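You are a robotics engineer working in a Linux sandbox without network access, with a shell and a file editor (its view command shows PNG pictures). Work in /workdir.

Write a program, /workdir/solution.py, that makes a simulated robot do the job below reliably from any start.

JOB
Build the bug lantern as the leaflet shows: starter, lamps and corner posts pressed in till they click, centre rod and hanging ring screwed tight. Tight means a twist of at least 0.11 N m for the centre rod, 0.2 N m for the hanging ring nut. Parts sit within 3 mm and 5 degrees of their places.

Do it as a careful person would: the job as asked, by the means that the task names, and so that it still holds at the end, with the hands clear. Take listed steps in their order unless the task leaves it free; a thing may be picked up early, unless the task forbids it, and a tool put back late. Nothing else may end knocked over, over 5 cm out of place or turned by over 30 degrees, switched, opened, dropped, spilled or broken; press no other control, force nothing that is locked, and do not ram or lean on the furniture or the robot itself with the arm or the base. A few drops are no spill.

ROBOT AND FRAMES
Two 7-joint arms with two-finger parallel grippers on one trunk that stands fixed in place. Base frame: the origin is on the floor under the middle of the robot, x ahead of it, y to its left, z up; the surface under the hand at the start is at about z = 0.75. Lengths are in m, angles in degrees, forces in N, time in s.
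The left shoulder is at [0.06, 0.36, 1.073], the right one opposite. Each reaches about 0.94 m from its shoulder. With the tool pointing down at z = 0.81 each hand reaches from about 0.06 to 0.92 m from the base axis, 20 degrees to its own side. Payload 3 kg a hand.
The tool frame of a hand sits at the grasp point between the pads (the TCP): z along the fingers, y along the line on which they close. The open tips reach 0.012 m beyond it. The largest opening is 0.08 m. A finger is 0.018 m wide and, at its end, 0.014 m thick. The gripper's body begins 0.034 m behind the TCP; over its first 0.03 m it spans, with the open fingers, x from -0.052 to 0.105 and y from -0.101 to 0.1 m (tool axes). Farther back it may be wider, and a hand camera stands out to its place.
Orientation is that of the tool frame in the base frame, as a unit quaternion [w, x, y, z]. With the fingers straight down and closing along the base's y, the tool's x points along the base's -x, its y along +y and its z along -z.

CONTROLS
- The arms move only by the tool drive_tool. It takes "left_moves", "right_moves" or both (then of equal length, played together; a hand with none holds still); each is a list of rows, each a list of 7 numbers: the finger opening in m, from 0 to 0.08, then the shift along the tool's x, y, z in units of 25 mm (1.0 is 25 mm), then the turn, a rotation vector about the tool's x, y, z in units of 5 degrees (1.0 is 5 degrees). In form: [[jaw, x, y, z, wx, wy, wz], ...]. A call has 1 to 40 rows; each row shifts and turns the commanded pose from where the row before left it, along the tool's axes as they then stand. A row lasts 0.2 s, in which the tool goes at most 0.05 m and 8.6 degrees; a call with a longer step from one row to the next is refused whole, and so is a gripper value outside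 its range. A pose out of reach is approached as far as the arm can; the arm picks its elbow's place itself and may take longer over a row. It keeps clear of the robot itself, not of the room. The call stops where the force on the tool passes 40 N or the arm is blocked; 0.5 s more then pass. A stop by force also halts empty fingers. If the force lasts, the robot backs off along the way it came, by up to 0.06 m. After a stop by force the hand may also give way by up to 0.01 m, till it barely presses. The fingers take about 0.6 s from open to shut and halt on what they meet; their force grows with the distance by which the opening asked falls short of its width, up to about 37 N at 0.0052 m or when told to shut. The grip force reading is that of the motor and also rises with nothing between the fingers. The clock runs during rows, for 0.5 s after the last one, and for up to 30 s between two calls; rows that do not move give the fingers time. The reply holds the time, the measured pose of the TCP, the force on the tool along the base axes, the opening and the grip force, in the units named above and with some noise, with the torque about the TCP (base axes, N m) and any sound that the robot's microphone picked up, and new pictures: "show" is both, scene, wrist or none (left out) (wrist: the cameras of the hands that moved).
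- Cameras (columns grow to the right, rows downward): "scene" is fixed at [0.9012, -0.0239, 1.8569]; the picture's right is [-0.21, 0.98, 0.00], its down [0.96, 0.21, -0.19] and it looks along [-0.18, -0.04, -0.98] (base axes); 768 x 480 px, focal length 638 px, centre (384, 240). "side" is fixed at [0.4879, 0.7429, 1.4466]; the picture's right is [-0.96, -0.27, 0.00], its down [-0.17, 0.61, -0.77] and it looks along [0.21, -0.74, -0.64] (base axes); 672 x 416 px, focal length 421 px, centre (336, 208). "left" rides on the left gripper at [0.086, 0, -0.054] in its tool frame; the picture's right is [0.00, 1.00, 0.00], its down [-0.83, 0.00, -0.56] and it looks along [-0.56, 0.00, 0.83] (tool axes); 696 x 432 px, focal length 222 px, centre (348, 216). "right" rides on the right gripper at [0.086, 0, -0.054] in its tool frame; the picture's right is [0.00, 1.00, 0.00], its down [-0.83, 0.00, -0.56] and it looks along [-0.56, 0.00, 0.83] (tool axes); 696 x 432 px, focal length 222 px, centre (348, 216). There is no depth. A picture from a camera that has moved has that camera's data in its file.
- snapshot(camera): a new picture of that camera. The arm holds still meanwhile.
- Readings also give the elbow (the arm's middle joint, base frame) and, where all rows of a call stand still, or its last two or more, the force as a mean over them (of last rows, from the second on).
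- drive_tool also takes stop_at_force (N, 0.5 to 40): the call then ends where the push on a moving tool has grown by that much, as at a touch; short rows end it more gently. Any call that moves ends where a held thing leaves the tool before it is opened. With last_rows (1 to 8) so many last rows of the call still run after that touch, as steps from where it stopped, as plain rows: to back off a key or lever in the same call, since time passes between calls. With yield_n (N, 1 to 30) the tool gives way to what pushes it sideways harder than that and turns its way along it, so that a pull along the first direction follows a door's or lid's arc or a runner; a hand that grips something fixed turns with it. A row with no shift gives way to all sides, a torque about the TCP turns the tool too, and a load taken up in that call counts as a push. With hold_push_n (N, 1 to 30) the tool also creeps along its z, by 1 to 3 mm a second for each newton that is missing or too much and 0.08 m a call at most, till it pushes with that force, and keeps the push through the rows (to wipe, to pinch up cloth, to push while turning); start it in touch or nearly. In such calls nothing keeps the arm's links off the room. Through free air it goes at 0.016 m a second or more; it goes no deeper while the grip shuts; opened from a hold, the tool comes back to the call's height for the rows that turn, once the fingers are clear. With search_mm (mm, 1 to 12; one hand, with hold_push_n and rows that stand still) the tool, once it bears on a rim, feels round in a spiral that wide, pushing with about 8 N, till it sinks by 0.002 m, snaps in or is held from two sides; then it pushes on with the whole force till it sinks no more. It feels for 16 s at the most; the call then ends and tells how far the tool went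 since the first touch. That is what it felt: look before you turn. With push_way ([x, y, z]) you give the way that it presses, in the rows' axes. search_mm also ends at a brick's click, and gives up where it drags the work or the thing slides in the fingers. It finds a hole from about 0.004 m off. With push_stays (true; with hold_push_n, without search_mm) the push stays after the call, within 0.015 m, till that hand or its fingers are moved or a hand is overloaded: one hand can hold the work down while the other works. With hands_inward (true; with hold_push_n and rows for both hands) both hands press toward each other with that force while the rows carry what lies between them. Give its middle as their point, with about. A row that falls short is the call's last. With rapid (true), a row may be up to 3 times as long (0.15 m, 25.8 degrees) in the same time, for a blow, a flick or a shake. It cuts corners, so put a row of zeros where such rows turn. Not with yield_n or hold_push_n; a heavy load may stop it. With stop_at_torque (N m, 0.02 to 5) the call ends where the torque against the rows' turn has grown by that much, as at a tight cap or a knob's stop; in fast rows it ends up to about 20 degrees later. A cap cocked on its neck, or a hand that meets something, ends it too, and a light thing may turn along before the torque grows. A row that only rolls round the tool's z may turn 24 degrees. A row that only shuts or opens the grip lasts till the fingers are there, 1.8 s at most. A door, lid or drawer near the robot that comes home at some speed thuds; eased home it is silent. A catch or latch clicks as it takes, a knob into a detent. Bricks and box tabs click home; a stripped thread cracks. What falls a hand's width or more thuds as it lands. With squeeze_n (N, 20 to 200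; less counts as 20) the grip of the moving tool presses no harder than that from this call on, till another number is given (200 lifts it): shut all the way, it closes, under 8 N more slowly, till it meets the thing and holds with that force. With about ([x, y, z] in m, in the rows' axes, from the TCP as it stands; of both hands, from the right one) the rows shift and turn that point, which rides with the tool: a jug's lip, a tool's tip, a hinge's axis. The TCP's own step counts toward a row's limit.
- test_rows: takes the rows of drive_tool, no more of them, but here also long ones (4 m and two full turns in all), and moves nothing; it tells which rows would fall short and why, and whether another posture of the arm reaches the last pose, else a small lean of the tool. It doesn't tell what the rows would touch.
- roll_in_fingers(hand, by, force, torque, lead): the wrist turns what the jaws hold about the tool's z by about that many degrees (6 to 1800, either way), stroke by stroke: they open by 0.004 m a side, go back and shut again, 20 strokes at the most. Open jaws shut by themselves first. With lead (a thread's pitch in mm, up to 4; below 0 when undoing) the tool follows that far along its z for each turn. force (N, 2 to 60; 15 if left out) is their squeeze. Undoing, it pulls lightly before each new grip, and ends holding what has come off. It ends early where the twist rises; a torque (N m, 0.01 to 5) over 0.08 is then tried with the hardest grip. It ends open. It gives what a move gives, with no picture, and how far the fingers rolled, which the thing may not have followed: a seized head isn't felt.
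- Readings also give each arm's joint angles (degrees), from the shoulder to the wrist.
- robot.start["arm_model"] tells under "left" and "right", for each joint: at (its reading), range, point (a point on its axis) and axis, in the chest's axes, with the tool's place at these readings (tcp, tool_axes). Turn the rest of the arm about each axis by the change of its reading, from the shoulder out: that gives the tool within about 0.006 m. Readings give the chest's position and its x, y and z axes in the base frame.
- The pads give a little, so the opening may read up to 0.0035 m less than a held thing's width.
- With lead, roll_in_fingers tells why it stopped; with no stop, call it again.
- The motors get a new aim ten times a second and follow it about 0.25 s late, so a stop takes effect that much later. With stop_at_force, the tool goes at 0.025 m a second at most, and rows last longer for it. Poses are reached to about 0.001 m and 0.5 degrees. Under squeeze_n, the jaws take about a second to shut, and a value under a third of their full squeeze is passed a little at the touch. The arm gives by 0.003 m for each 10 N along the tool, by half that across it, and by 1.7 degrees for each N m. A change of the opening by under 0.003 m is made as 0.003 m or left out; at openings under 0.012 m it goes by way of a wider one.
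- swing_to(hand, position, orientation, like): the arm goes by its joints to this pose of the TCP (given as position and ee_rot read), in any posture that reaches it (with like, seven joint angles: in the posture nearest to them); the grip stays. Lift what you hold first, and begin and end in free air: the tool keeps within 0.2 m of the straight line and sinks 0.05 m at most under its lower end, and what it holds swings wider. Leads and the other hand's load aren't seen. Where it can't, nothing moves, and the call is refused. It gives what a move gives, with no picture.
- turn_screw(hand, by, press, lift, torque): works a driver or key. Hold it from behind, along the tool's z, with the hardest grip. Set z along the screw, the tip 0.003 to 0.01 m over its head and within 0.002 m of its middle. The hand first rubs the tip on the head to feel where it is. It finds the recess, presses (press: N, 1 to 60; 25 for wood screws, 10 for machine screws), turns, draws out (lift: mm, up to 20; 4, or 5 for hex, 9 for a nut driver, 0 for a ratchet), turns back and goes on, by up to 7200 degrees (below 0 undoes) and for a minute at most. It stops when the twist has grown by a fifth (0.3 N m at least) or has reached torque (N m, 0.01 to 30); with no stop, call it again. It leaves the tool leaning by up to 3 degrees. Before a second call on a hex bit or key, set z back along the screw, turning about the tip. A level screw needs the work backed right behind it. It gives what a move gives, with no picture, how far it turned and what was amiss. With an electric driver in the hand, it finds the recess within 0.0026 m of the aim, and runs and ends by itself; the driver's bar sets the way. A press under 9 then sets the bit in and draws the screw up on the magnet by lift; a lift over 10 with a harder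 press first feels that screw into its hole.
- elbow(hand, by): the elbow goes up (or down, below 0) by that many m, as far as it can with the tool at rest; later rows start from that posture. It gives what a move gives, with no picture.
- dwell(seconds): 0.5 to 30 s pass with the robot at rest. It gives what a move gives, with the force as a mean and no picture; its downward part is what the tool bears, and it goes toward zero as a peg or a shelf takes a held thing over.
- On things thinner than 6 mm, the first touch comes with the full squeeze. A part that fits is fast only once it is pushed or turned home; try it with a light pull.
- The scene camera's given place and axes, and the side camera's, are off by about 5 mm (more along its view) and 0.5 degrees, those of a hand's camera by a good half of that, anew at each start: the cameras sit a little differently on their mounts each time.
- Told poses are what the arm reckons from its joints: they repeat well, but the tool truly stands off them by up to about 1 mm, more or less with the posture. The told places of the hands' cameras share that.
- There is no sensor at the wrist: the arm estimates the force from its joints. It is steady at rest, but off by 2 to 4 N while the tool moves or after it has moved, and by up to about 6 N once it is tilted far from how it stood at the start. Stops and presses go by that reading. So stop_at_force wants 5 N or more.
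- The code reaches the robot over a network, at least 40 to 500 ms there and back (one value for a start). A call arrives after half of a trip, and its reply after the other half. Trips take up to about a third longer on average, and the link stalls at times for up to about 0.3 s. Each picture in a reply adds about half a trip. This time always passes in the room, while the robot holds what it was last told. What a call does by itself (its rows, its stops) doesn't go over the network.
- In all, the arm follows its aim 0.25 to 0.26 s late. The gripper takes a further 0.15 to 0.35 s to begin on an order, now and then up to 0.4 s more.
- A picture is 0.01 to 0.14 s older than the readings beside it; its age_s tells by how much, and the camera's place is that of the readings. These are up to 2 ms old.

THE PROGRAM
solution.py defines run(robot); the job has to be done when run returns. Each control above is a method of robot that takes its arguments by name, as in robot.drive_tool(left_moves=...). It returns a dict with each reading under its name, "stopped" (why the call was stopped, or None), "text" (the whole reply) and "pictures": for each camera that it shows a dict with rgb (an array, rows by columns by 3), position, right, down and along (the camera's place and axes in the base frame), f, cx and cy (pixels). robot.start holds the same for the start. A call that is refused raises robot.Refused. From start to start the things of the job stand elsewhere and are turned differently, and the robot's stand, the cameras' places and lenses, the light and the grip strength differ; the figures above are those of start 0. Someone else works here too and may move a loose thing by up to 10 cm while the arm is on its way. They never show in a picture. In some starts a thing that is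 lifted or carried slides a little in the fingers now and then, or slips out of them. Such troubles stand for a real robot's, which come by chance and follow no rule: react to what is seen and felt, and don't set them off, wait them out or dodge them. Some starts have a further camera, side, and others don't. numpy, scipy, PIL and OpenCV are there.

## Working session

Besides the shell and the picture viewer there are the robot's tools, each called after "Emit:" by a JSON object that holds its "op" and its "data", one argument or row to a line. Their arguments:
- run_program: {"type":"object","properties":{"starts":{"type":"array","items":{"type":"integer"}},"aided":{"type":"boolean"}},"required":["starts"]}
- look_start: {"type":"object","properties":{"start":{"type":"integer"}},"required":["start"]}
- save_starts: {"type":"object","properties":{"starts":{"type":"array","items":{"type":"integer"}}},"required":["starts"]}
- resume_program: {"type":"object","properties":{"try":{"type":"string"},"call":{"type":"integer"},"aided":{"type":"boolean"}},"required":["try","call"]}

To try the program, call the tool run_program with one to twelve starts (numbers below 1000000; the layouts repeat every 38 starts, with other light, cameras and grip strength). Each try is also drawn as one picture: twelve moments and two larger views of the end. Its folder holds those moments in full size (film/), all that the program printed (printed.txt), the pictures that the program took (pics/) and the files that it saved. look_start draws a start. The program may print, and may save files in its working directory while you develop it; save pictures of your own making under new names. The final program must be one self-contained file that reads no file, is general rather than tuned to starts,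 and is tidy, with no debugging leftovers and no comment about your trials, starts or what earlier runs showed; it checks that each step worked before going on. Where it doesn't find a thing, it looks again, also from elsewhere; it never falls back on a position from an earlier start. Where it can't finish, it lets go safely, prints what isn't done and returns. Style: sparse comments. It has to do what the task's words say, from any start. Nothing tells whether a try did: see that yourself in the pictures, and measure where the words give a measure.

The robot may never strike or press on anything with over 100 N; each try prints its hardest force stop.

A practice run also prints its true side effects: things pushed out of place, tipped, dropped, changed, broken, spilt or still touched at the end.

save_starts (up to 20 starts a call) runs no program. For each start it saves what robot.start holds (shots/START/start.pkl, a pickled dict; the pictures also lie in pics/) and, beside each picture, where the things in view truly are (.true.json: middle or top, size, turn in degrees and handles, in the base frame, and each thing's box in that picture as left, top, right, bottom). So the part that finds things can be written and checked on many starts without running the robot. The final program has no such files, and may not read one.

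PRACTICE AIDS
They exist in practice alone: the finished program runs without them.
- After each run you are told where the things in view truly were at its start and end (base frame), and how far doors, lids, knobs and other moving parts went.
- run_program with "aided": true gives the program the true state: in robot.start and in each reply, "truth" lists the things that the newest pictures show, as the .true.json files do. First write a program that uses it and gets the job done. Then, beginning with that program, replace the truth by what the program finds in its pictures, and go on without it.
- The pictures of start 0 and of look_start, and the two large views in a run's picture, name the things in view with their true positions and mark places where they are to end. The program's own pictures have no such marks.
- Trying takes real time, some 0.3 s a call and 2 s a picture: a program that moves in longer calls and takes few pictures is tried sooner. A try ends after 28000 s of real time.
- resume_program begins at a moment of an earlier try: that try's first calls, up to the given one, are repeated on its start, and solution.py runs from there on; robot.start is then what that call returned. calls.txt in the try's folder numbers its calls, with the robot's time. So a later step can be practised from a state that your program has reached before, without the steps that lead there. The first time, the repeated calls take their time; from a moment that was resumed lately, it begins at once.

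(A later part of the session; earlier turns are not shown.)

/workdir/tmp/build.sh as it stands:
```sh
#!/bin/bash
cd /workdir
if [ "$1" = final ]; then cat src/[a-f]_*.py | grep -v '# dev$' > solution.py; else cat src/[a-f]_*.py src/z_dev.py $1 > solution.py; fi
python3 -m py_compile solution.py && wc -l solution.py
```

```bash
cd /workdir/tmp; export OMP_NUM_THREADS=1; (time timeout 500 python3 mock.py 3 7 24) > m1.txt 2>&1 & (time timeout 500 python3 mock.py 26 29 ) > m2.txt 2>&1; wait; cat m1.txt m2.txt; sed -n 1,30p bench.py
```

```text
Traceback (most recent call last):
  File "/workdir/tmp/mock.py", line 113, in <module>
    ONLY=os.environ.get('ONLY');M=Mock(int(n),render);dev_run(M,ONLY and (lambda job,name:name.split()[-1] in ONLY),files=False);LOG.close()
                                  ~~~~^^^^^^^^^^^^^^^
  File "/workdir/tmp/mock.py", line 18, in __init__
    T=Planner.grounded(type('P',(),{'parts':[]}),Thing(KINDS['hanging ring']),T,100,30);loc=apply(inv(W['tray'][0]),apply(T,RING.middle));T=above(T,4*(loc[0]<125))
  File "/workdir/src/e_plan.py", line 451, in grounded
    drop = apply(pose, shape.skin)[:, 2].min() - TABLE - self.ground(middle) * (thing in self.parts)
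                                                         ^^^^^^^^^^^
AttributeError: type object 'P' has no attribute 'ground'

real	0m0.733s
user	0m0.649s
sys	0m0.063s
Traceback (most recent call last):
  File "/workdir/tmp/mock.py", line 113, in <module>
    ONLY=os.environ.get('ONLY');M=Mock(int(n),render);dev_run(M,ONLY and (lambda job,name:name.split()[-1] in ONLY),files=False);LOG.close()
                                  ~~~~^^^^^^^^^^^^^^^
  File "/workdir/tmp/mock.py", line 18, in __init__
    T=Planner.grounded(type('P',(),{'parts':[]}),Thing(KINDS['hanging ring']),T,100,30);loc=apply(inv(W['tray'][0]),apply(T,RING.middle));T=above(T,4*(loc[0]<125))
  File "/workdir/src/e_plan.py", line 451, in grounded
    drop = apply(pose, shape.skin)[:, 2].min() - TABLE - self.ground(middle) * (thing in self.parts)
                                                         ^^^^^^^^^^^
AttributeError: type object 'P' has no attribute 'ground'

real	0m0.743s
user	0m0.666s
sys	0m0.052s
exec(open('/workdir/tmp/rv.py').read())
exec(open('/workdir/src/z_dev.py').read());LOG=open(os.devnull,'w')
def setup(f):
    c=pickle.load(open(f,'rb'));R=Run.__new__(Run);R.rec=c['recs'];R.cams={h:Camera() for h in('left','right')}
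    for r in R.rec: R.cams[r['hand']].mount,R.cams[r['hand']].wood=r['mount'],r['wood']
    d=pickle.load(open('/workdir/shots/%d/start.pkl'%(int(c['name'].split('start')[1])%38),'rb'))
    J=Job(type('R',(),{'start':d,'Refused':Exception}))
    for th,(name,T,h) in zip(J.things,R.state(0)): th.place,th.holder=T,None
    for th,(name,T,h) in zip(J.things,R.state(0)):
        if h in('base','rack','tray') and T is not None: th.put(T,getattr(J,h));th.done=h=='base'
    J.middle=(J.rack.pose[1,3]+J.tray.pose[1,3])/2;p=J.things[c['j']];p.fallen=True
    return c,J,p,[R.view(i) for i in range(len(R))]
if __name__=='__main__':
  n=int(sys.argv[1]);bad=0;tot=0
  for f in sorted(glob.glob('/workdir/tmp/cases/*.pkl')):
    c,J,p,V=setup(f)
    if not any(k in c['kind'] or k in f for k in sys.argv[2:]): continue
    T0=p.pose;out=[];t0=time.process_time()
    for _ in range(n):
        p.put(T0);p.fallen=True
        ok=J.seek(p,V,around(T0),GOOD-0.1)
        e=np.linalg.norm(apply(p.pose,p.kind.shape.middle)-c['centre']) if ok else 999
        cr=settle(p.kind,p.pose,V,J.bodies(p),.5)[1] if ok else 0
        out.append('%s%.0f/%.2f%s'%('' if e<5.5 else '!',e,cr,'v' if ok and p.pose[2,2]<-.3 else ''));bad+=e>=5.5;tot+=1
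    print(os.path.basename(f)[:-4],c['kind'].split()[-1],c['tilt'],' '.join(out),'%.0fs'%((time.process_time()-t0)/n),flush=True)
  print('bad',bad,'of',tot)
```

```bash
cd /workdir/tmp; export OMP_NUM_THREADS=1; sed -i "s/type('P',(),{'parts':\[\]})/type('P',(),{'parts':[],'ground':lambda m:0})/" mock.py; (time timeout 500 python3 mock.py 3 7 24) > m1.txt 2>&1 & (time timeout 500 python3 bench.py 1 grid panel starter ring 2>&1 | tail -30 ) > m2.txt 2>&1; wait; cat m1.txt m2.txt
```

```text
3 lays 3 skews [] drags 0    81  1018   80 FINISHED []
7 lays 3 skews ['18'] drags 1    89  1000  168 FINISHED []
24 lays 2 skews [] drags 2    80  1007  247 FINISHED []

real	4m10.832s
user	4m6.232s
sys	0m0.369s
013_start0_023 grid 4 2/0.67 6s
013_start10_078 panel 19 1/0.89 9s
013_start2_028 grid 0 0/1.19 6s
013_start6_055 panel 0 2/0.90 7s
014_start13_056 grid 4 3/0.60 26s
014_start13_061 grid 12 0/0.84 33s
014_start13_114 panel 27 1/0.99 7s
014_start18_115 panel 3 2/0.62 7s
014_start3_067 grid 20 1/0.77 6s
014_start3_165 panel 14 1/0.85 37s
015_start1007_101 panel -1 1/1.05 7s
015_start1011_072 grid -1 0/1.42 10s
bad 0 of 12

real	2m43.351s
user	2m38.092s
sys	0m3.560s
```

```bash
cd /workdir; tmp/build.sh; rm -rf tmp/src_025; cp -r src tmp/src_025; grep -n "open(" solution.py | grep -v "\.open(\|def open"
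```

```text
2444 solution.py
2415:        LOG, DUMP = open('log.txt', 'w'), open('views.pkl', 'wb')
```

Emit:
{"op": "run_program", "data": {
  "starts": [1012,1013,1014,1015,1016,1017,1018,1019,1020,1021,1022,1023]
}}

```text
start 1012: the program ran to its end; ended at 1853 s after 795 calls; force stops 1, the hardest at 40 N; side effects: none; picture: runs/025_start1012/film.png
truly, at the start (base frame, m): bug lantern base middle [0.689, 0.053, 0.773], turned -85.0 degrees; guard panel middle [0.668, 0.458, 0.806], turned 0.0 degrees; guard panel middle [0.668, 0.408, 0.806], turned 0.0 degrees; guard panel middle [0.668, 0.358, 0.806], turned 0.0 degrees; guard panel middle [0.668, 0.308, 0.806], turned 0.0 degrees; wire grid middle [0.668, 0.254, 0.804], turned 0.0 degrees; wire grid middle [0.668, 0.204, 0.804], turned 0.0 degrees; lantern roof middle [0.685, -0.162, 0.772], turned 0.0 degrees; corner post middle [0.795, 0.21, 0.814], turned 0.0 degrees; corner post middle [0.795, 0.29, 0.814], turned 0.0 degrees; corner post middle [0.795, 0.37, 0.814], turned 0.0 degrees; corner post middle [0.795, 0.45, 0.814], turned 0.0 degrees; violet lamp middle [0.756, -0.415, 0.758], turned -177.0 degrees; violet lamp middle [0.915, -0.233, 0.758], turned -72.0 degrees; lamp starter middle [0.62, -0.355, 0.771], turned 0.0 degrees; centre rod middle [0.805, -0.275, 0.834], turned 0.0 degrees
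truly, at the end (base frame, m): bug lantern base middle [0.656, 0.047, 0.773], turned -92.0 degrees; guard panel middle [0.659, 0.113, 0.846], turned -2.0 degrees; guard panel middle [0.655, -0.019, 0.846], turned -2.0 degrees; guard panel middle [0.591, 0.048, 0.846], turned -92.0 degrees; guard panel middle [0.723, 0.045, 0.846], turned -92.0 degrees; wire grid middle [0.686, 0.046, 0.83], turned 88.0 degrees; wire grid middle [0.628, 0.047, 0.83], turned 88.0 degrees; lantern roof middle [0.656, 0.046, 0.912], turned 88.0 degrees; corner post middle [0.72, -0.022, 0.84], turned -2.0 degrees; corner post middle [0.593, 0.115, 0.84], turned -2.0 degrees; corner post middle [0.588, -0.017, 0.84], turned -2.0 degrees; corner post middle [0.725, 0.11, 0.84], turned -92.0 degrees; violet lamp middle [0.658, 0.08, 0.833], turned 87.0 degrees; violet lamp middle [0.655, 0.013, 0.833], turned 88.0 degrees; lamp starter middle [0.608, 0.048, 0.797], turned 77.0 degrees; centre rod middle [0.656, 0.046, 0.86], turned 58.0 degrees

start 1013: the program ran to its end; ended at 1240 s after 663 calls; force stops 0; side effects: none; picture: runs/025_start1013/film.png
truly, at the start (base frame, m): bug lantern base middle [0.712, 0.099, 0.773], turned -92.0 degrees; guard panel middle [0.668, 0.508, 0.806], turned 0.0 degrees; guard panel middle [0.668, 0.458, 0.806], turned 0.0 degrees; guard panel middle [0.668, 0.408, 0.806], turned 0.0 degrees; guard panel middle [0.668, 0.358, 0.806], turned 0.0 degrees; wire grid middle [0.668, 0.304, 0.804], turned 0.0 degrees; wire grid middle [0.668, 0.254, 0.804], turned 0.0 degrees; lantern roof middle [0.667, -0.119, 0.772], turned 4.0 degrees; corner post middle [0.795, 0.26, 0.814], turned 0.0 degrees; corner post middle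 [0.795, 0.34, 0.814], turned 0.0 degrees; corner post middle [0.795, 0.42, 0.814], turned 0.0 degrees; corner post middle [0.795, 0.5, 0.814], turned 0.0 degrees; violet lamp middle [0.913, -0.193, 0.758], turned -30.0 degrees; violet lamp middle [0.776, -0.363, 0.758], turned 3.0 degrees; lamp starter middle [0.616, -0.316, 0.771], turned 4.0 degrees; centre rod middle [0.795, -0.223, 0.834], turned 4.0 degrees
truly, at the end (base frame, m): bug lantern base middle [0.651, 0.085, 0.773], turned -101.0 degrees; guard panel middle [0.587, 0.098, 0.846], turned -100.0 degrees; guard panel middle [0.664, 0.15, 0.846], turned -11.0 degrees; guard panel middle [0.639, 0.02, 0.846], turned -11.0 degrees; guard panel middle [0.715, 0.071, 0.846], turned 79.0 degrees; wire grid middle [0.68, 0.08, 0.83], turned -101.0 degrees; wire grid middle [0.623, 0.091, 0.83], turned -101.0 degrees; lantern roof middle [0.651, 0.084, 0.912], turned -11.0 degrees; corner post middle [0.704, 0.007, 0.84], turned -11.0 degrees; corner post middle [0.599, 0.162, 0.84], turned -11.0 degrees; corner post middle [0.574, 0.032, 0.84], turned -101.0 degrees; corner post middle [0.729, 0.137, 0.84], turned -11.0 degrees; violet lamp middle [0.658, 0.118, 0.833], turned 78.0 degrees; violet lamp middle [0.645, 0.051, 0.833], turned 79.0 degrees; lamp starter middle [0.604, 0.094, 0.797], turned 43.0 degrees; centre rod middle [0.651, 0.085, 0.86], turned 50.0 degrees

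start 1014: the program ran to its end; ended at 1333 s after 650 calls; force stops 0; side effects: none; picture: runs/025_start1014/film.png
truly, at the start (base frame, m): bug lantern base middle [0.732, 0.011, 0.773], turned 177.0 degrees; guard panel middle [0.668, 0.408, 0.806], turned 0.0 degrees; guard panel middle [0.668, 0.358, 0.806], turned 0.0 degrees; guard panel middle [0.668, 0.308, 0.806], turned 0.0 degrees; guard panel middle [0.668, 0.258, 0.806], turned 0.0 degrees; wire grid middle [0.668, 0.204, 0.804], turned 0.0 degrees; wire grid middle [0.668, 0.154, 0.804], turned 0.0 degrees; lantern roof middle [0.678, -0.213, 0.772], turned 1.0 degrees; corner post middle [0.795, 0.16, 0.814], turned 0.0 degrees; corner post middle [0.795, 0.24, 0.814], turned 0.0 degrees; corner post middle [0.795, 0.32, 0.814], turned 0.0 degrees; corner post middle [0.795, 0.4, 0.814], turned 0.0 degrees; violet lamp middle [0.916, -0.439, 0.758], turned -80.0 degrees; violet lamp middle [0.795, -0.39, 0.806], turned 1.0 degrees; lamp starter middle [0.616, -0.407, 0.771], turned 1.0 degrees; centre rod middle [0.799, -0.325, 0.834], turned 1.0 degrees
truly, at the end (base frame, m): bug lantern base middle [0.659, 0.001, 0.773], turned -180.0 degrees; guard panel middle [0.659, 0.066, 0.846], turned 0.0 degrees; guard panel middle [0.593, 0.0, 0.846], turned -90.0 degrees; guard panel middle [0.724, 0.002, 0.846], turned -90.0 degrees; guard panel middle [0.659, -0.065, 0.846], turned 0.0 degrees; wire grid middle [0.659, -0.03, 0.83], turned 0.0 degrees; wire grid middle [0.659, 0.03, 0.83], turned 0.0 degrees; lantern roof middle [0.659, 0.001, 0.912], turned 0.0 degrees; corner post middle [0.725, -0.065, 0.84], turned 0.0 degrees; corner post middle [0.593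, 0.067, 0.84], turned 0.0 degrees; corner post middle [0.593, -0.065, 0.84], turned 0.0 degrees; corner post middle [0.725, 0.067, 0.84], turned 0.0 degrees; violet lamp middle [0.625, 0.001, 0.833], turned -180.0 degrees; violet lamp middle [0.693, 0.001, 0.833], turned -1.0 degrees; lamp starter middle [0.659, 0.049, 0.797], turned 56.0 degrees; centre rod middle [0.659, 0.001, 0.86], turned 60.0 degrees

start 1015: the program ran to its end; ended at 1108 s after 622 calls; force stops 0; side effects: none; picture: runs/025_start1015/film.png
truly, at the start (base frame, m): bug lantern base middle [0.693, -0.004, 0.773], turned -81.0 degrees; guard panel middle [0.668, 0.408, 0.806], turned 0.0 degrees; guard panel middle [0.668, 0.358, 0.806], turned 0.0 degrees; guard panel middle [0.668, 0.308, 0.806], turned 0.0 degrees; guard panel middle [0.668, 0.258, 0.806], turned 0.0 degrees; wire grid middle [0.668, 0.204, 0.804], turned 0.0 degrees; wire grid middle [0.668, 0.154, 0.804], turned 0.0 degrees; lantern roof middle [0.685, -0.212, 0.772], turned 0.0 degrees; corner post middle [0.795, 0.16, 0.814], turned 0.0 degrees; corner post middle [0.795, 0.24, 0.814], turned 0.0 degrees; corner post middle [0.795, 0.32, 0.814], turned 0.0 degrees; corner post middle [0.795, 0.4, 0.814], turned 0.0 degrees; violet lamp middle [0.874, -0.292, 0.802], turned 94.0 degrees; violet lamp middle [0.909, -0.395, 0.758], turned 102.0 degrees; lamp starter middle [0.62, -0.405, 0.771], turned 0.0 degrees; centre rod middle [0.805, -0.325, 0.834], turned 0.0 degrees
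truly, at the end (base frame, m): bug lantern base middle [0.658, 0.0, 0.773], turned -91.0 degrees; guard panel middle [0.592, 0.001, 0.846], turned -91.0 degrees; guard panel middle [0.66, 0.065, 0.846], turned -1.0 degrees; guard panel middle [0.658, -0.066, 0.846], turned -1.0 degrees; guard panel middle [0.725, -0.001, 0.846], turned 89.0 degrees; wire grid middle [0.687, 0.0, 0.83], turned 89.0 degrees; wire grid middle [0.629, 0.001, 0.83], turned -91.0 degrees; lantern roof middle [0.659, -0.001, 0.912], turned -1.0 degrees; corner post middle [0.723, -0.067, 0.84], turned -1.0 degrees; corner post middle [0.593, 0.067, 0.84], turned -1.0 degrees; corner post middle [0.591, -0.065, 0.84], turned -1.0 degrees; corner post middle [0.725, 0.065, 0.84], turned -91.0 degrees; violet lamp middle [0.659, 0.034, 0.833], turned 89.0 degrees; violet lamp middle [0.658, -0.034, 0.833], turned -91.0 degrees; lamp starter middle [0.61, 0.001, 0.797], turned 90.0 degrees; centre rod middle [0.658, 0.0, 0.86], turned 60.0 degrees

start 1016: the program ran to its end; ended at 1305 s after 696 calls; force stops 0; side effects: none; picture: runs/025_start1016/film.png
truly, at the start (base frame, m): bug lantern base middle [0.729, 0.0, 0.773], turned -168.0 degrees; guard panel middle [0.718, 0.408, 0.806], turned 0.0 degrees; guard panel middle [0.718, 0.358, 0.806], turned 0.0 degrees; guard panel middle [0.718, 0.308, 0.806], turned 0.0 degrees; guard panel middle [0.718, 0.258, 0.806], turned 0.0 degrees; wire grid middle [0.718, 0.204, 0.804], turned 0.0 degrees; wire grid middle [0.718, 0.154, 0.804], turned 0.0 degrees; lantern roof middle [0.732, -0.225, 0.772], turned 0.0 degrees; corner post middle [0.845, 0.16, 0.814], turned 0.0 degrees; corner post middle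 [0.845, 0.24, 0.814], turned 0.0 degrees; corner post middle [0.845, 0.32, 0.814], turned 0.0 degrees; corner post middle [0.845, 0.4, 0.814], turned 0.0 degrees; violet lamp middle [0.925, -0.29, 0.758], turned 87.0 degrees; violet lamp middle [0.957, -0.405, 0.802], turned 54.0 degrees; lamp starter middle [0.669, -0.418, 0.771], turned 0.0 degrees; centre rod middle [0.853, -0.337, 0.834], turned 0.0 degrees
truly, at the end (base frame, m): bug lantern base middle [0.711, -0.009, 0.773], turned -180.0 degrees; guard panel middle [0.777, -0.009, 0.846], turned 90.0 degrees; guard panel middle [0.645, -0.009, 0.846], turned -90.0 degrees; guard panel middle [0.712, -0.075, 0.846], turned 0.0 degrees; guard panel middle [0.711, 0.057, 0.846], turned 0.0 degrees; wire grid middle [0.711, -0.04, 0.83], turned 0.0 degrees; wire grid middle [0.711, 0.023, 0.83], turned 0.0 degrees; lantern roof middle [0.71, -0.01, 0.912], turned 1.0 degrees; corner post middle [0.645, -0.075, 0.84], turned 0.0 degrees; corner post middle [0.777, -0.075, 0.84], turned 0.0 degrees; corner post middle [0.644, 0.057, 0.84], turned 1.0 degrees; corner post middle [0.776, 0.057, 0.84], turned 0.0 degrees; violet lamp middle [0.677, -0.009, 0.833], turned 179.0 degrees; violet lamp middle [0.745, -0.009, 0.833], turned 0.0 degrees; lamp starter middle [0.71, 0.039, 0.797], turned 48.0 degrees; centre rod middle [0.711, -0.009, 0.86], turned 61.0 degrees

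start 1017: the program ran to its end; ended at 1265 s after 685 calls; force stops 0; side effects: none; picture: runs/025_start1017/film.png
truly, at the start (base frame, m): bug lantern base middle [0.818, 0.1, 0.773], turned -89.0 degrees; guard panel middle [0.718, 0.508, 0.806], turned 0.0 degrees; guard panel middle [0.718, 0.458, 0.806], turned 0.0 degrees; guard panel middle [0.718, 0.408, 0.806], turned 0.0 degrees; guard panel middle [0.718, 0.358, 0.806], turned 0.0 degrees; wire grid middle [0.718, 0.304, 0.804], turned 0.0 degrees; wire grid middle [0.718, 0.254, 0.804], turned 0.0 degrees; lantern roof middle [0.724, -0.102, 0.772], turned 1.0 degrees; corner post middle [0.845, 0.26, 0.814], turned 0.0 degrees; corner post middle [0.845, 0.34, 0.814], turned 0.0 degrees; corner post middle [0.845, 0.42, 0.814], turned 0.0 degrees; corner post middle [0.845, 0.5, 0.814], turned 0.0 degrees; violet lamp middle [0.834, -0.382, 0.758], turned 0.0 degrees; violet lamp middle [0.946, -0.35, 0.758], turned -93.0 degrees; lamp starter middle [0.662, -0.296, 0.771], turned 1.0 degrees; centre rod middle [0.846, -0.213, 0.834], turned 1.0 degrees
truly, at the end (base frame, m): bug lantern base middle [0.701, 0.109, 0.773], turned -89.0 degrees; guard panel middle [0.636, 0.107, 0.846], turned -89.0 degrees; guard panel middle [0.703, 0.042, 0.846], turned 1.0 degrees; guard panel middle [0.7, 0.175, 0.846], turned 1.0 degrees; guard panel middle [0.767, 0.111, 0.846], turned -89.0 degrees; wire grid middle [0.73, 0.109, 0.83], turned 91.0 degrees; wire grid middle [0.672, 0.108, 0.83], turned -89.0 degrees; lantern roof middle [0.702, 0.108, 0.912], turned 1.0 degrees; corner post middle [0.637, 0.041, 0.84], turned 1.0 degrees; corner post middle [0.766,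 0.176, 0.84], turned 2.0 degrees; corner post middle [0.769, 0.044, 0.84], turned -89.0 degrees; corner post middle [0.634, 0.173, 0.84], turned 2.0 degrees; violet lamp middle [0.702, 0.075, 0.833], turned 92.0 degrees; violet lamp middle [0.7, 0.143, 0.833], turned 91.0 degrees; lamp starter middle [0.653, 0.108, 0.797], turned 128.0 degrees; centre rod middle [0.701, 0.109, 0.86], turned 62.0 degrees

start 1018: the program ran to its end; ended at 1951 s after 1014 calls; force stops 0; side effects: none; picture: runs/025_start1018/film.png
truly, at the start (base frame, m): bug lantern base middle [0.771, 0.097, 0.773], turned -91.0 degrees; guard panel middle [0.668, 0.508, 0.806], turned 0.0 degrees; guard panel middle [0.668, 0.458, 0.806], turned 0.0 degrees; guard panel middle [0.668, 0.408, 0.806], turned 0.0 degrees; guard panel middle [0.668, 0.358, 0.806], turned 0.0 degrees; wire grid middle [0.668, 0.304, 0.804], turned 0.0 degrees; wire grid middle [0.668, 0.254, 0.804], turned 0.0 degrees; lantern roof middle [0.677, -0.112, 0.772], turned 5.0 degrees; corner post middle [0.795, 0.26, 0.814], turned 0.0 degrees; corner post middle [0.795, 0.34, 0.814], turned 0.0 degrees; corner post middle [0.795, 0.42, 0.814], turned 0.0 degrees; corner post middle [0.795, 0.5, 0.814], turned 0.0 degrees; violet lamp middle [0.895, -0.343, 0.758], turned 31.0 degrees; violet lamp middle [0.89, -0.168, 0.758], turned 83.0 degrees; lamp starter middle [0.628, -0.31, 0.771], turned 5.0 degrees; centre rod middle [0.806, -0.215, 0.834], turned 5.0 degrees
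truly, at the end (base frame, m): bug lantern base middle [0.657, 0.098, 0.773], turned -94.0 degrees; guard panel middle [0.59, 0.101, 0.846], turned -94.0 degrees; guard panel middle [0.652, 0.032, 0.846], turned -4.0 degrees; guard panel middle [0.722, 0.093, 0.846], turned -94.0 degrees; guard panel middle [0.661, 0.164, 0.846], turned -4.0 degrees; wire grid middle [0.683, 0.096, 0.83], turned -94.0 degrees; wire grid middle [0.625, 0.1, 0.83], turned -94.0 degrees; lantern roof middle [0.657, 0.099, 0.912], turned -3.0 degrees; corner post middle [0.718, 0.028, 0.84], turned -4.0 degrees; corner post middle [0.595, 0.168, 0.84], turned -4.0 degrees; corner post middle [0.587, 0.036, 0.84], turned -4.0 degrees; corner post middle [0.727, 0.16, 0.84], turned -4.0 degrees; violet lamp middle [0.659, 0.132, 0.833], turned -93.0 degrees; violet lamp middle [0.655, 0.064, 0.833], turned 86.0 degrees; lamp starter middle [0.609, 0.101, 0.797], turned 66.0 degrees; centre rod middle [0.657, 0.098, 0.86], turned 83.0 degrees

start 1019: the program ran to its end; ended at 1086 s after 441 calls; force stops 1, the hardest at 40 N; side effects: none; picture: runs/025_start1019/film.png
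truly, at the start (base frame, m): bug lantern base middle [0.717, 0.058, 0.773], turned 100.0 degrees; guard panel middle [0.668, 0.458, 0.806], turned 0.0 degrees; guard panel middle [0.668, 0.408, 0.806], turned 0.0 degrees; guard panel middle [0.668, 0.358, 0.806], turned 0.0 degrees; guard panel middle [0.668, 0.308, 0.806], turned 0.0 degrees; wire grid middle [0.668, 0.254, 0.804], turned 0.0 degrees; wire grid middle [0.668, 0.204, 0.804], turned 0.0 degrees; lantern roof middle [0.685, -0.162, 0.772], turned 0.0 degrees; corner post middle [0.795, 0.21, 0.814], turned 0.0 degrees; corner post middle [0.795, 0.29, 0.814], turned 0.0 degrees; corner post middle [0.795, 0.37, 0.814], turned 0.0 degrees; corner post middle [0.795, 0.45, 0.814], turned 0.0 degrees; violet lamp middle [0.895, -0.197, 0.758], turned -134.0 degrees; violet lamp middle [0.797, -0.381, 0.806], turned -82.0 degrees; lamp starter middle [0.62, -0.355, 0.771], turned 0.0 degrees; centre rod middle [0.805, -0.275, 0.834], turned 0.0 degrees
truly, at the end (base frame, m): bug lantern base middle [0.657, 0.05, 0.773], turned 89.0 degrees; guard panel middle [0.688, 0.468, 0.806], turned 1.0 degrees; guard panel middle [0.688, 0.419, 0.806], turned 1.0 degrees; guard panel middle [0.689, 0.37, 0.806], turned 1.0 degrees; guard panel middle [0.695, 0.32, 0.812], turned 0.0 degrees; wire grid middle [0.649, 0.266, 0.778], turned 6.0 degrees; wire grid middle [0.686, 0.049, 0.83], turned -92.0 degrees; lantern roof middle [0.685, -0.162, 0.772], turned 0.0 degrees; corner post middle [0.818, 0.219, 0.814], turned 1.0 degrees; corner post middle [0.816, 0.299, 0.814], turned 1.0 degrees; corner post middle [0.816, 0.38, 0.814], turned 1.0 degrees; corner post middle [0.815, 0.46, 0.814], turned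 1.0 degrees; violet lamp middle [0.656, 0.016, 0.833], turned -92.0 degrees; violet lamp middle [0.658, 0.084, 0.833], turned 89.0 degrees; lamp starter middle [0.705, 0.049, 0.797], turned -120.0 degrees; centre rod middle [0.657, 0.05, 0.86], turned 58.0 degrees

start 1020: the program ran to its end; ended at 1423 s after 710 calls; force stops 1, the hardest at 40 N; side effects: none; picture: runs/025_start1020/film.png
truly, at the start (base frame, m): bug lantern base middle [0.702, 0.044, 0.773], turned -97.0 degrees; guard panel middle [0.668, 0.458, 0.806], turned 0.0 degrees; guard panel middle [0.668, 0.408, 0.806], turned 0.0 degrees; guard panel middle [0.668, 0.358, 0.806], turned 0.0 degrees; guard panel middle [0.668, 0.308, 0.806], turned 0.0 degrees; wire grid middle [0.668, 0.254, 0.804], turned 0.0 degrees; wire grid middle [0.668, 0.204, 0.804], turned 0.0 degrees; lantern roof middle [0.675, -0.171, 0.772], turned 2.0 degrees; corner post middle [0.795, 0.21, 0.814], turned 0.0 degrees; corner post middle [0.795, 0.29, 0.814], turned 0.0 degrees; corner post middle [0.795, 0.37, 0.814], turned 0.0 degrees; corner post middle [0.795, 0.45, 0.814], turned 0.0 degrees; violet lamp middle [0.912, -0.301, 0.758], turned 81.0 degrees; violet lamp middle [0.766, -0.344, 0.806], turned -37.0 degrees; lamp starter middle [0.617, -0.367, 0.771], turned 2.0 degrees; centre rod middle [0.799, -0.28, 0.834], turned 2.0 degrees
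truly, at the end (base frame, m): bug lantern base middle [0.668, 0.039, 0.773], turned -94.0 degrees; guard panel middle [0.602, 0.044, 0.846], turned -94.0 degrees; guard panel middle [0.673, 0.105, 0.846], turned -4.0 degrees; guard panel middle [0.664, -0.026, 0.846], turned -4.0 degrees; guard panel middle [0.733, 0.035, 0.846], turned -94.0 degrees; wire grid middle [0.697, 0.037, 0.83], turned 86.0 degrees; wire grid middle [0.639, 0.041, 0.83], turned 86.0 degrees; lantern roof middle [0.669, 0.039, 0.912], turned -4.0 degrees; corner post middle [0.729, -0.032, 0.84], turned -4.0 degrees; corner post middle [0.607, 0.109, 0.84], turned -4.0 degrees; corner post middle [0.598, -0.023, 0.84], turned -4.0 degrees; corner post middle [0.738, 0.1, 0.84], turned -94.0 degrees; violet lamp middle [0.666, 0.005, 0.833], turned 87.0 degrees; violet lamp middle [0.67, 0.073, 0.833], turned -93.0 degrees; lamp starter middle [0.62, 0.042, 0.797], turned 59.0 degrees; centre rod middle [0.668, 0.039, 0.86], turned 56.0 degrees

start 1021: the program ran to its end; ended at 1160 s after 605 calls; force stops 0; side effects: none; picture: runs/025_start1021/film.png
truly, at the start (base frame, m): bug lantern base middle [0.723, 0.055, 0.773], turned -89.0 degrees; guard panel middle [0.668, 0.458, 0.806], turned 0.0 degrees; guard panel middle [0.668, 0.408, 0.806], turned 0.0 degrees; guard panel middle [0.668, 0.358, 0.806], turned 0.0 degrees; guard panel middle [0.668, 0.308, 0.806], turned 0.0 degrees; wire grid middle [0.668, 0.254, 0.804], turned 0.0 degrees; wire grid middle [0.668, 0.204, 0.804], turned 0.0 degrees; lantern roof middle [0.686, -0.153, 0.772], turned 1.0 degrees; corner post middle [0.795, 0.21, 0.814], turned 0.0 degrees; corner post middle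 [0.795, 0.29, 0.814], turned 0.0 degrees; corner post middle [0.795, 0.37, 0.814], turned 0.0 degrees; corner post middle [0.795, 0.45, 0.814], turned 0.0 degrees; violet lamp middle [0.745, -0.33, 0.806], turned 1.0 degrees; violet lamp middle [0.917, -0.367, 0.758], turned 16.0 degrees; lamp starter middle [0.625, -0.347, 0.771], turned 1.0 degrees; centre rod middle [0.808, -0.263, 0.834], turned 1.0 degrees
truly, at the end (base frame, m): bug lantern base middle [0.656, 0.049, 0.773], turned -94.0 degrees; guard panel middle [0.589, 0.053, 0.846], turned -94.0 degrees; guard panel middle [0.659, 0.114, 0.846], turned -4.0 degrees; guard panel middle [0.65, -0.017, 0.846], turned -4.0 degrees; guard panel middle [0.721, 0.044, 0.846], turned 86.0 degrees; wire grid middle [0.685, 0.048, 0.83], turned 86.0 degrees; wire grid middle [0.627, 0.051, 0.83], turned -94.0 degrees; lantern roof middle [0.655, 0.048, 0.912], turned -4.0 degrees; corner post middle [0.717, -0.021, 0.84], turned -4.0 degrees; corner post middle [0.594, 0.119, 0.84], turned -4.0 degrees; corner post middle [0.586, -0.012, 0.84], turned -4.0 degrees; corner post middle [0.726, 0.111, 0.84], turned -94.0 degrees; violet lamp middle [0.658, 0.083, 0.833], turned 86.0 degrees; violet lamp middle [0.654, 0.015, 0.833], turned -93.0 degrees; lamp starter middle [0.608, 0.052, 0.797], turned 48.0 degrees; centre rod middle [0.656, 0.049, 0.86], turned 56.0 degrees

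start 1022: the program ran to its end; ended at 1280 s after 654 calls; force stops 0; side effects: none; picture: runs/025_start1022/film.png
truly, at the start (base frame, m): bug lantern base middle [0.763, 0.048, 0.773], turned -94.0 degrees; guard panel middle [0.668, 0.458, 0.806], turned 0.0 degrees; guard panel middle [0.668, 0.408, 0.806], turned 0.0 degrees; guard panel middle [0.668, 0.358, 0.806], turned 0.0 degrees; guard panel middle [0.668, 0.308, 0.806], turned 0.0 degrees; wire grid middle [0.668, 0.254, 0.804], turned 0.0 degrees; wire grid middle [0.668, 0.204, 0.804], turned 0.0 degrees; lantern roof middle [0.685, -0.162, 0.772], turned 0.0 degrees; corner post middle [0.795, 0.21, 0.814], turned 0.0 degrees; corner post middle [0.795, 0.29, 0.814], turned 0.0 degrees; corner post middle [0.795, 0.37, 0.814], turned 0.0 degrees; corner post middle [0.795, 0.45, 0.814], turned 0.0 degrees; violet lamp middle [0.904, -0.226, 0.758], turned 71.0 degrees; violet lamp middle [0.865, -0.375, 0.758], turned 86.0 degrees; lamp starter middle [0.62, -0.355, 0.771], turned 0.0 degrees; centre rod middle [0.805, -0.275, 0.834], turned 0.0 degrees
truly, at the end (base frame, m): bug lantern base middle [0.654, 0.049, 0.773], turned -91.0 degrees; guard panel middle [0.72, 0.047, 0.846], turned -91.0 degrees; guard panel middle [0.589, 0.05, 0.846], turned -92.0 degrees; guard panel middle [0.656, 0.114, 0.846], turned -2.0 degrees; guard panel middle [0.653, -0.016, 0.846], turned -1.0 degrees; wire grid middle [0.625, 0.05, 0.83], turned 89.0 degrees; wire grid middle [0.683, 0.048, 0.83], turned -91.0 degrees; lantern roof middle [0.655, 0.048, 0.912], turned -1.0 degrees; corner post middle [0.721, 0.113, 0.84], turned -2.0 degrees; corner post middle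 [0.718, -0.019, 0.84], turned -1.0 degrees; corner post middle [0.589, 0.117, 0.84], turned -1.0 degrees; corner post middle [0.586, -0.015, 0.84], turned -1.0 degrees; violet lamp middle [0.655, 0.083, 0.833], turned 89.0 degrees; violet lamp middle [0.653, 0.015, 0.833], turned -91.0 degrees; lamp starter middle [0.606, 0.05, 0.797], turned 67.0 degrees; centre rod middle [0.654, 0.049, 0.86], turned 59.0 degrees

start 1023: the program ran to its end; ended at 416 s after 201 calls; force stops 0; side effects: none; picture: runs/025_start1023/film.png
truly, at the start (base frame, m): bug lantern base middle [0.686, 0.046, 0.773], turned -175.0 degrees; guard panel middle [0.668, 0.458, 0.806], turned 0.0 degrees; guard panel middle [0.668, 0.408, 0.806], turned 0.0 degrees; guard panel middle [0.668, 0.358, 0.806], turned 0.0 degrees; guard panel middle [0.668, 0.308, 0.806], turned 0.0 degrees; wire grid middle [0.668, 0.254, 0.804], turned 0.0 degrees; wire grid middle [0.668, 0.204, 0.804], turned 0.0 degrees; lantern roof middle [0.685, -0.162, 0.772], turned 0.0 degrees; corner post middle [0.795, 0.21, 0.814], turned 0.0 degrees; corner post middle [0.795, 0.29, 0.814], turned 0.0 degrees; corner post middle [0.795, 0.37, 0.814], turned 0.0 degrees; corner post middle [0.795, 0.45, 0.814], turned 0.0 degrees; violet lamp middle [0.709, -0.44, 0.758], turned 174.0 degrees; violet lamp middle [0.898, -0.245, 0.758], turned -106.0 degrees; lamp starter middle [0.62, -0.355, 0.771], turned 0.0 degrees; centre rod middle [0.805, -0.275, 0.834], turned 0.0 degrees
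truly, at the end (base frame, m): bug lantern base middle [0.66, 0.047, 0.773], turned 178.0 degrees; guard panel middle [0.668, 0.458, 0.806], turned 0.0 degrees; guard panel middle [0.668, 0.408, 0.806], turned 0.0 degrees; guard panel middle [0.668, 0.358, 0.806], turned 0.0 degrees; guard panel middle [0.668, 0.308, 0.806], turned 0.0 degrees; wire grid middle [0.668, 0.254, 0.804], turned 0.0 degrees; wire grid middle [0.668, 0.204, 0.804], turned 0.0 degrees; lantern roof middle [0.685, -0.162, 0.772], turned 0.0 degrees; corner post middle [0.795, 0.21, 0.814], turned 0.0 degrees; corner post middle [0.795, 0.29, 0.814], turned 0.0 degrees; corner post middle [0.795, 0.37, 0.814], turned 0.0 degrees; corner post middle [0.795, 0.45, 0.814], turned 0.0 degrees; violet lamp middle [0.709, -0.44, 0.758], turned 174.0 degrees; violet lamp middle [0.898, -0.245, 0.758], turned -106.0 degrees; lamp starter middle [0.62, -0.355, 0.771], turned 0.0 degrees; centre rod middle [0.66, 0.047, 0.86], turned 58.0 degrees
```

```bash
cd /workdir; for r in runs/025_start10*; do echo "== $r"; cat $r/printed.txt | head -3; grep -h "SETBACK\|GAVE\|CRASH\|FINISHED\|bad grip" $r/log.txt | cut -c1-150; done
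```

```text
== runs/025_start1012
  244    75   30 SETBACK: the left hand stopped in row 3 (left hand): the force on the tool passed its limit at 40 N (the readings are from after the 
  961   418   52 SETBACK: the lamp lies otherwise than it seemed to
 1054   456   68 bad grip 0 34.5
 1106   483   71 SETBACK: the jaws missed the lamp
 1164   510   87 SETBACK: the lamp lies otherwise than it seemed to
 1318   592  107 bad grip 39.0 38.4
 1368   619  109 SETBACK: the jaws missed the lamp
 1415   647  111 bad grip 39.0 38.699999999999996
 1466   674  113 SETBACK: the jaws missed the lamp
 1511   702  114 bad grip 40.2 39.9
 1559   730  117 SETBACK: the jaws missed the lamp
 1610   759  118 bad grip 40.2 39.9
 1655   786  121 SETBACK: the jaws missed the lamp
 1700   815  123 bad grip 40.2 39.9
 1751   843  125 SETBACK: the jaws missed the lamp
 1799   872  127 bad grip 40.2 39.9
 1850   900  130 SETBACK: the jaws missed the lamp
 1883   918  131 bad grip 45.0 45.0
 1929   945  134 SETBACK: the jaws missed the lamp
 4157  1853  247 FINISHED []
== runs/025_start1013
 3297  1240  182 FINISHED []
== runs/025_start1014
 3353  1333  152 FINISHED []
== runs/025_start1015
 2222   843  124 bad grip 36.0 35.7
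 2259   865  126 SETBACK: the jaws missed the hanging ring
 2943  1108  155 FINISHED []
== runs/025_start1016
 1383   599   84 SETBACK: the lamp had moved
 3334  1304  164 FINISHED []
== runs/025_start1017
 2628  1069  149 SETBACK: the hanging ring is out of reach
 2630  1071  149 SETBACK: there is no way to turn the hanging ring
 2645  1081  149 SETBACK: the hanging ring is out of reach
 2647  1083  149 SETBACK: there is no way to turn the hanging ring
 2663  1093  150 SETBACK: the hanging ring is out of reach
 2666  1095  150 SETBACK: there is no way to turn the hanging ring
 2681  1105  150 SETBACK: the hanging ring is out of reach
 2683  1107  150 SETBACK: there is no way to turn the hanging ring
 3174  1265  152 FINISHED []
== runs/025_start1018
  354   156   40 SETBACK: the right hand stopped in row 5 (right hand): the held thing left the tool; the commanded pose is now the measured one
  872   405   60 bad grip 44.0 43.9
  914   425   62 SETBACK: the jaws missed the lamp
 1251   565  103 SETBACK: the lamp lies otherwise than it seemed to
 2492   982  155 SETBACK: the guard panel does not go in
 2575  1014  158 SETBACK: the left hand stopped in row 4 (left hand): the held thing left the tool; the commanded pose is now the measured one
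 2973  1193  178 SETBACK: the hanging ring had moved
 3732  1586  283 SETBACK: the right hand stopped in row 3 (right hand): the held thing left the tool; the commanded pose is now the measured one
 4328  1913  367 GAVE UP a step does not come to an end
 4407  1951  374 FINISHED ['hanging ring']
== runs/025_start1019
  263    75   33 SETBACK: the left hand stopped in row 3 (left hand): the force on the tool passed its limit at 40 N (the readings are from after the 
 1230   536   64 SETBACK: the left hand stopped in row 4 (left hand): the held thing left the tool; the commanded pose is now the measured one
 1426   625   83 bad grip 0 0.0
 1473   649   90 SETBACK: the jaws missed the wire grid
 1532   681   99 SETBACK: there is no way to take the wire grid
 1591   712  108 SETBACK: there is no way to take the wire grid
 1653   744  118 SETBACK: there is no way to take the wire grid
 1703   777  128 SETBACK: there is no way to take the wire grid
 1767   810  138 SETBACK: there is no way to take the wire grid
 1827   844  149 SETBACK: there is no way to take the wire grid
 1889   876  158 SETBACK: there is no way to take the wire grid
 1947   909  169 SETBACK: there is no way to take the wire grid
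 2001   942  179 SETBACK: there is no way to take the wire grid
 2060   975  189 SETBACK: there is no way to take the wire grid
 2116  1007  199 SETBACK: there is no way to take the wire grid
 2176  1040  209 SETBACK: there is no way to take the wire grid
 2233  1072  217 SETBACK: there is no way to take the wire grid
 2233  1072  217 GAVE UP there is no way to take the wire grid
 2252  1086  217 FINISHED ['wire grid', 'corner post', 'corner post', 'corner post', 'corner post', 'guard panel', 'guard panel', 'guard panel', 'guar
== runs/025_start1020
  296    77   52 SETBACK: the right hand stopped in row 6 (right hand): the force on the tool passed its limit at 40 N (the readings are from after th
  992   427   62 SETBACK: the right hand stopped in row 3 (right hand): the held thing left the tool; the commanded pose is now the measured one
 1072   471   68 SETBACK: the right hand stopped in row 4 (right hand): the held thing left the tool; the commanded pose is now the measured one
 1774   764  132 SETBACK: the left hand stopped in row 3 (left hand): the held thing left the tool; the commanded pose is now the measured one
 2742  1127  166 SETBACK: the hanging ring lies otherwise than it seemed to
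 2842  1176  182 SETBACK: the hanging ring had moved
 3495  1423  209 FINISHED []
== runs/025_start1021
 3058  1160  132 FINISHED []
== runs/025_start1022
  901   393   57 SETBACK: the lamp lies otherwise than it seemed to
 3251  1280  175 FINISHED []
== runs/025_start1023
  801   341   65 SETBACK: there is no way to take the starter
  839   365   65 SETBACK: the left hand has no free way
  845   369   66 SETBACK: the left hand has no free way
  851   372   66 SETBACK: the left hand has no free way
  856   376   67 SETBACK: the left hand has no free way
  862   379   68 SETBACK: the left hand has no free way
  869   383   68 SETBACK: the left hand has no free way
  875   386   69 SETBACK: the left hand has no free way
  882   390   70 SETBACK: the left hand has no free way
  889   393   70 SETBACK: the left hand has no free way
  895   396   71 SETBACK: the left hand has no free way
  901   400   72 SETBACK: the left hand has no free way
  907   404   72 SETBACK: the left hand has no free way
  914   407   73 SETBACK: the left hand has no free way
  914   407   73 GAVE UP the left hand has no free way
  928   416   73 FINISHED ['starter', 'lamp', 'lamp', 'wire grid', 'wire grid', 'corner post', 'corner post', 'corner post', 'corner post', 'guard pan
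```

```bash
cd /workdir; cat tmp/ev.sh; tmp/ev.sh runs/025_start1023 230 420 170
```

```text
#!/bin/bash
# ev.sh RUNDIR t0 t1 [width]
awk -v a=$2 -v b=$3 '$2>=a && $2<=b' /workdir/runs/$1/log.txt | grep 'PICK\|LAY\|HAND OVER\|SETBACK\|LET FALL\|DONE\|BACK\|GAVE\|DRAGGED\|seek\|JUMP\|bad grip\|felt' | cut -c7-12,17- | sed 's/  */ /g; s/drag None //; s/skew 0 //; s/\[ /[/g; s/-0\. /0 /g; s/\. / /g; s/\.\]/]/g' | cut -c1-${4:-170}awk: fatal: cannot open file `/workdir/runs/runs/025_start1023/log.txt' for reading: No such file or directory
```

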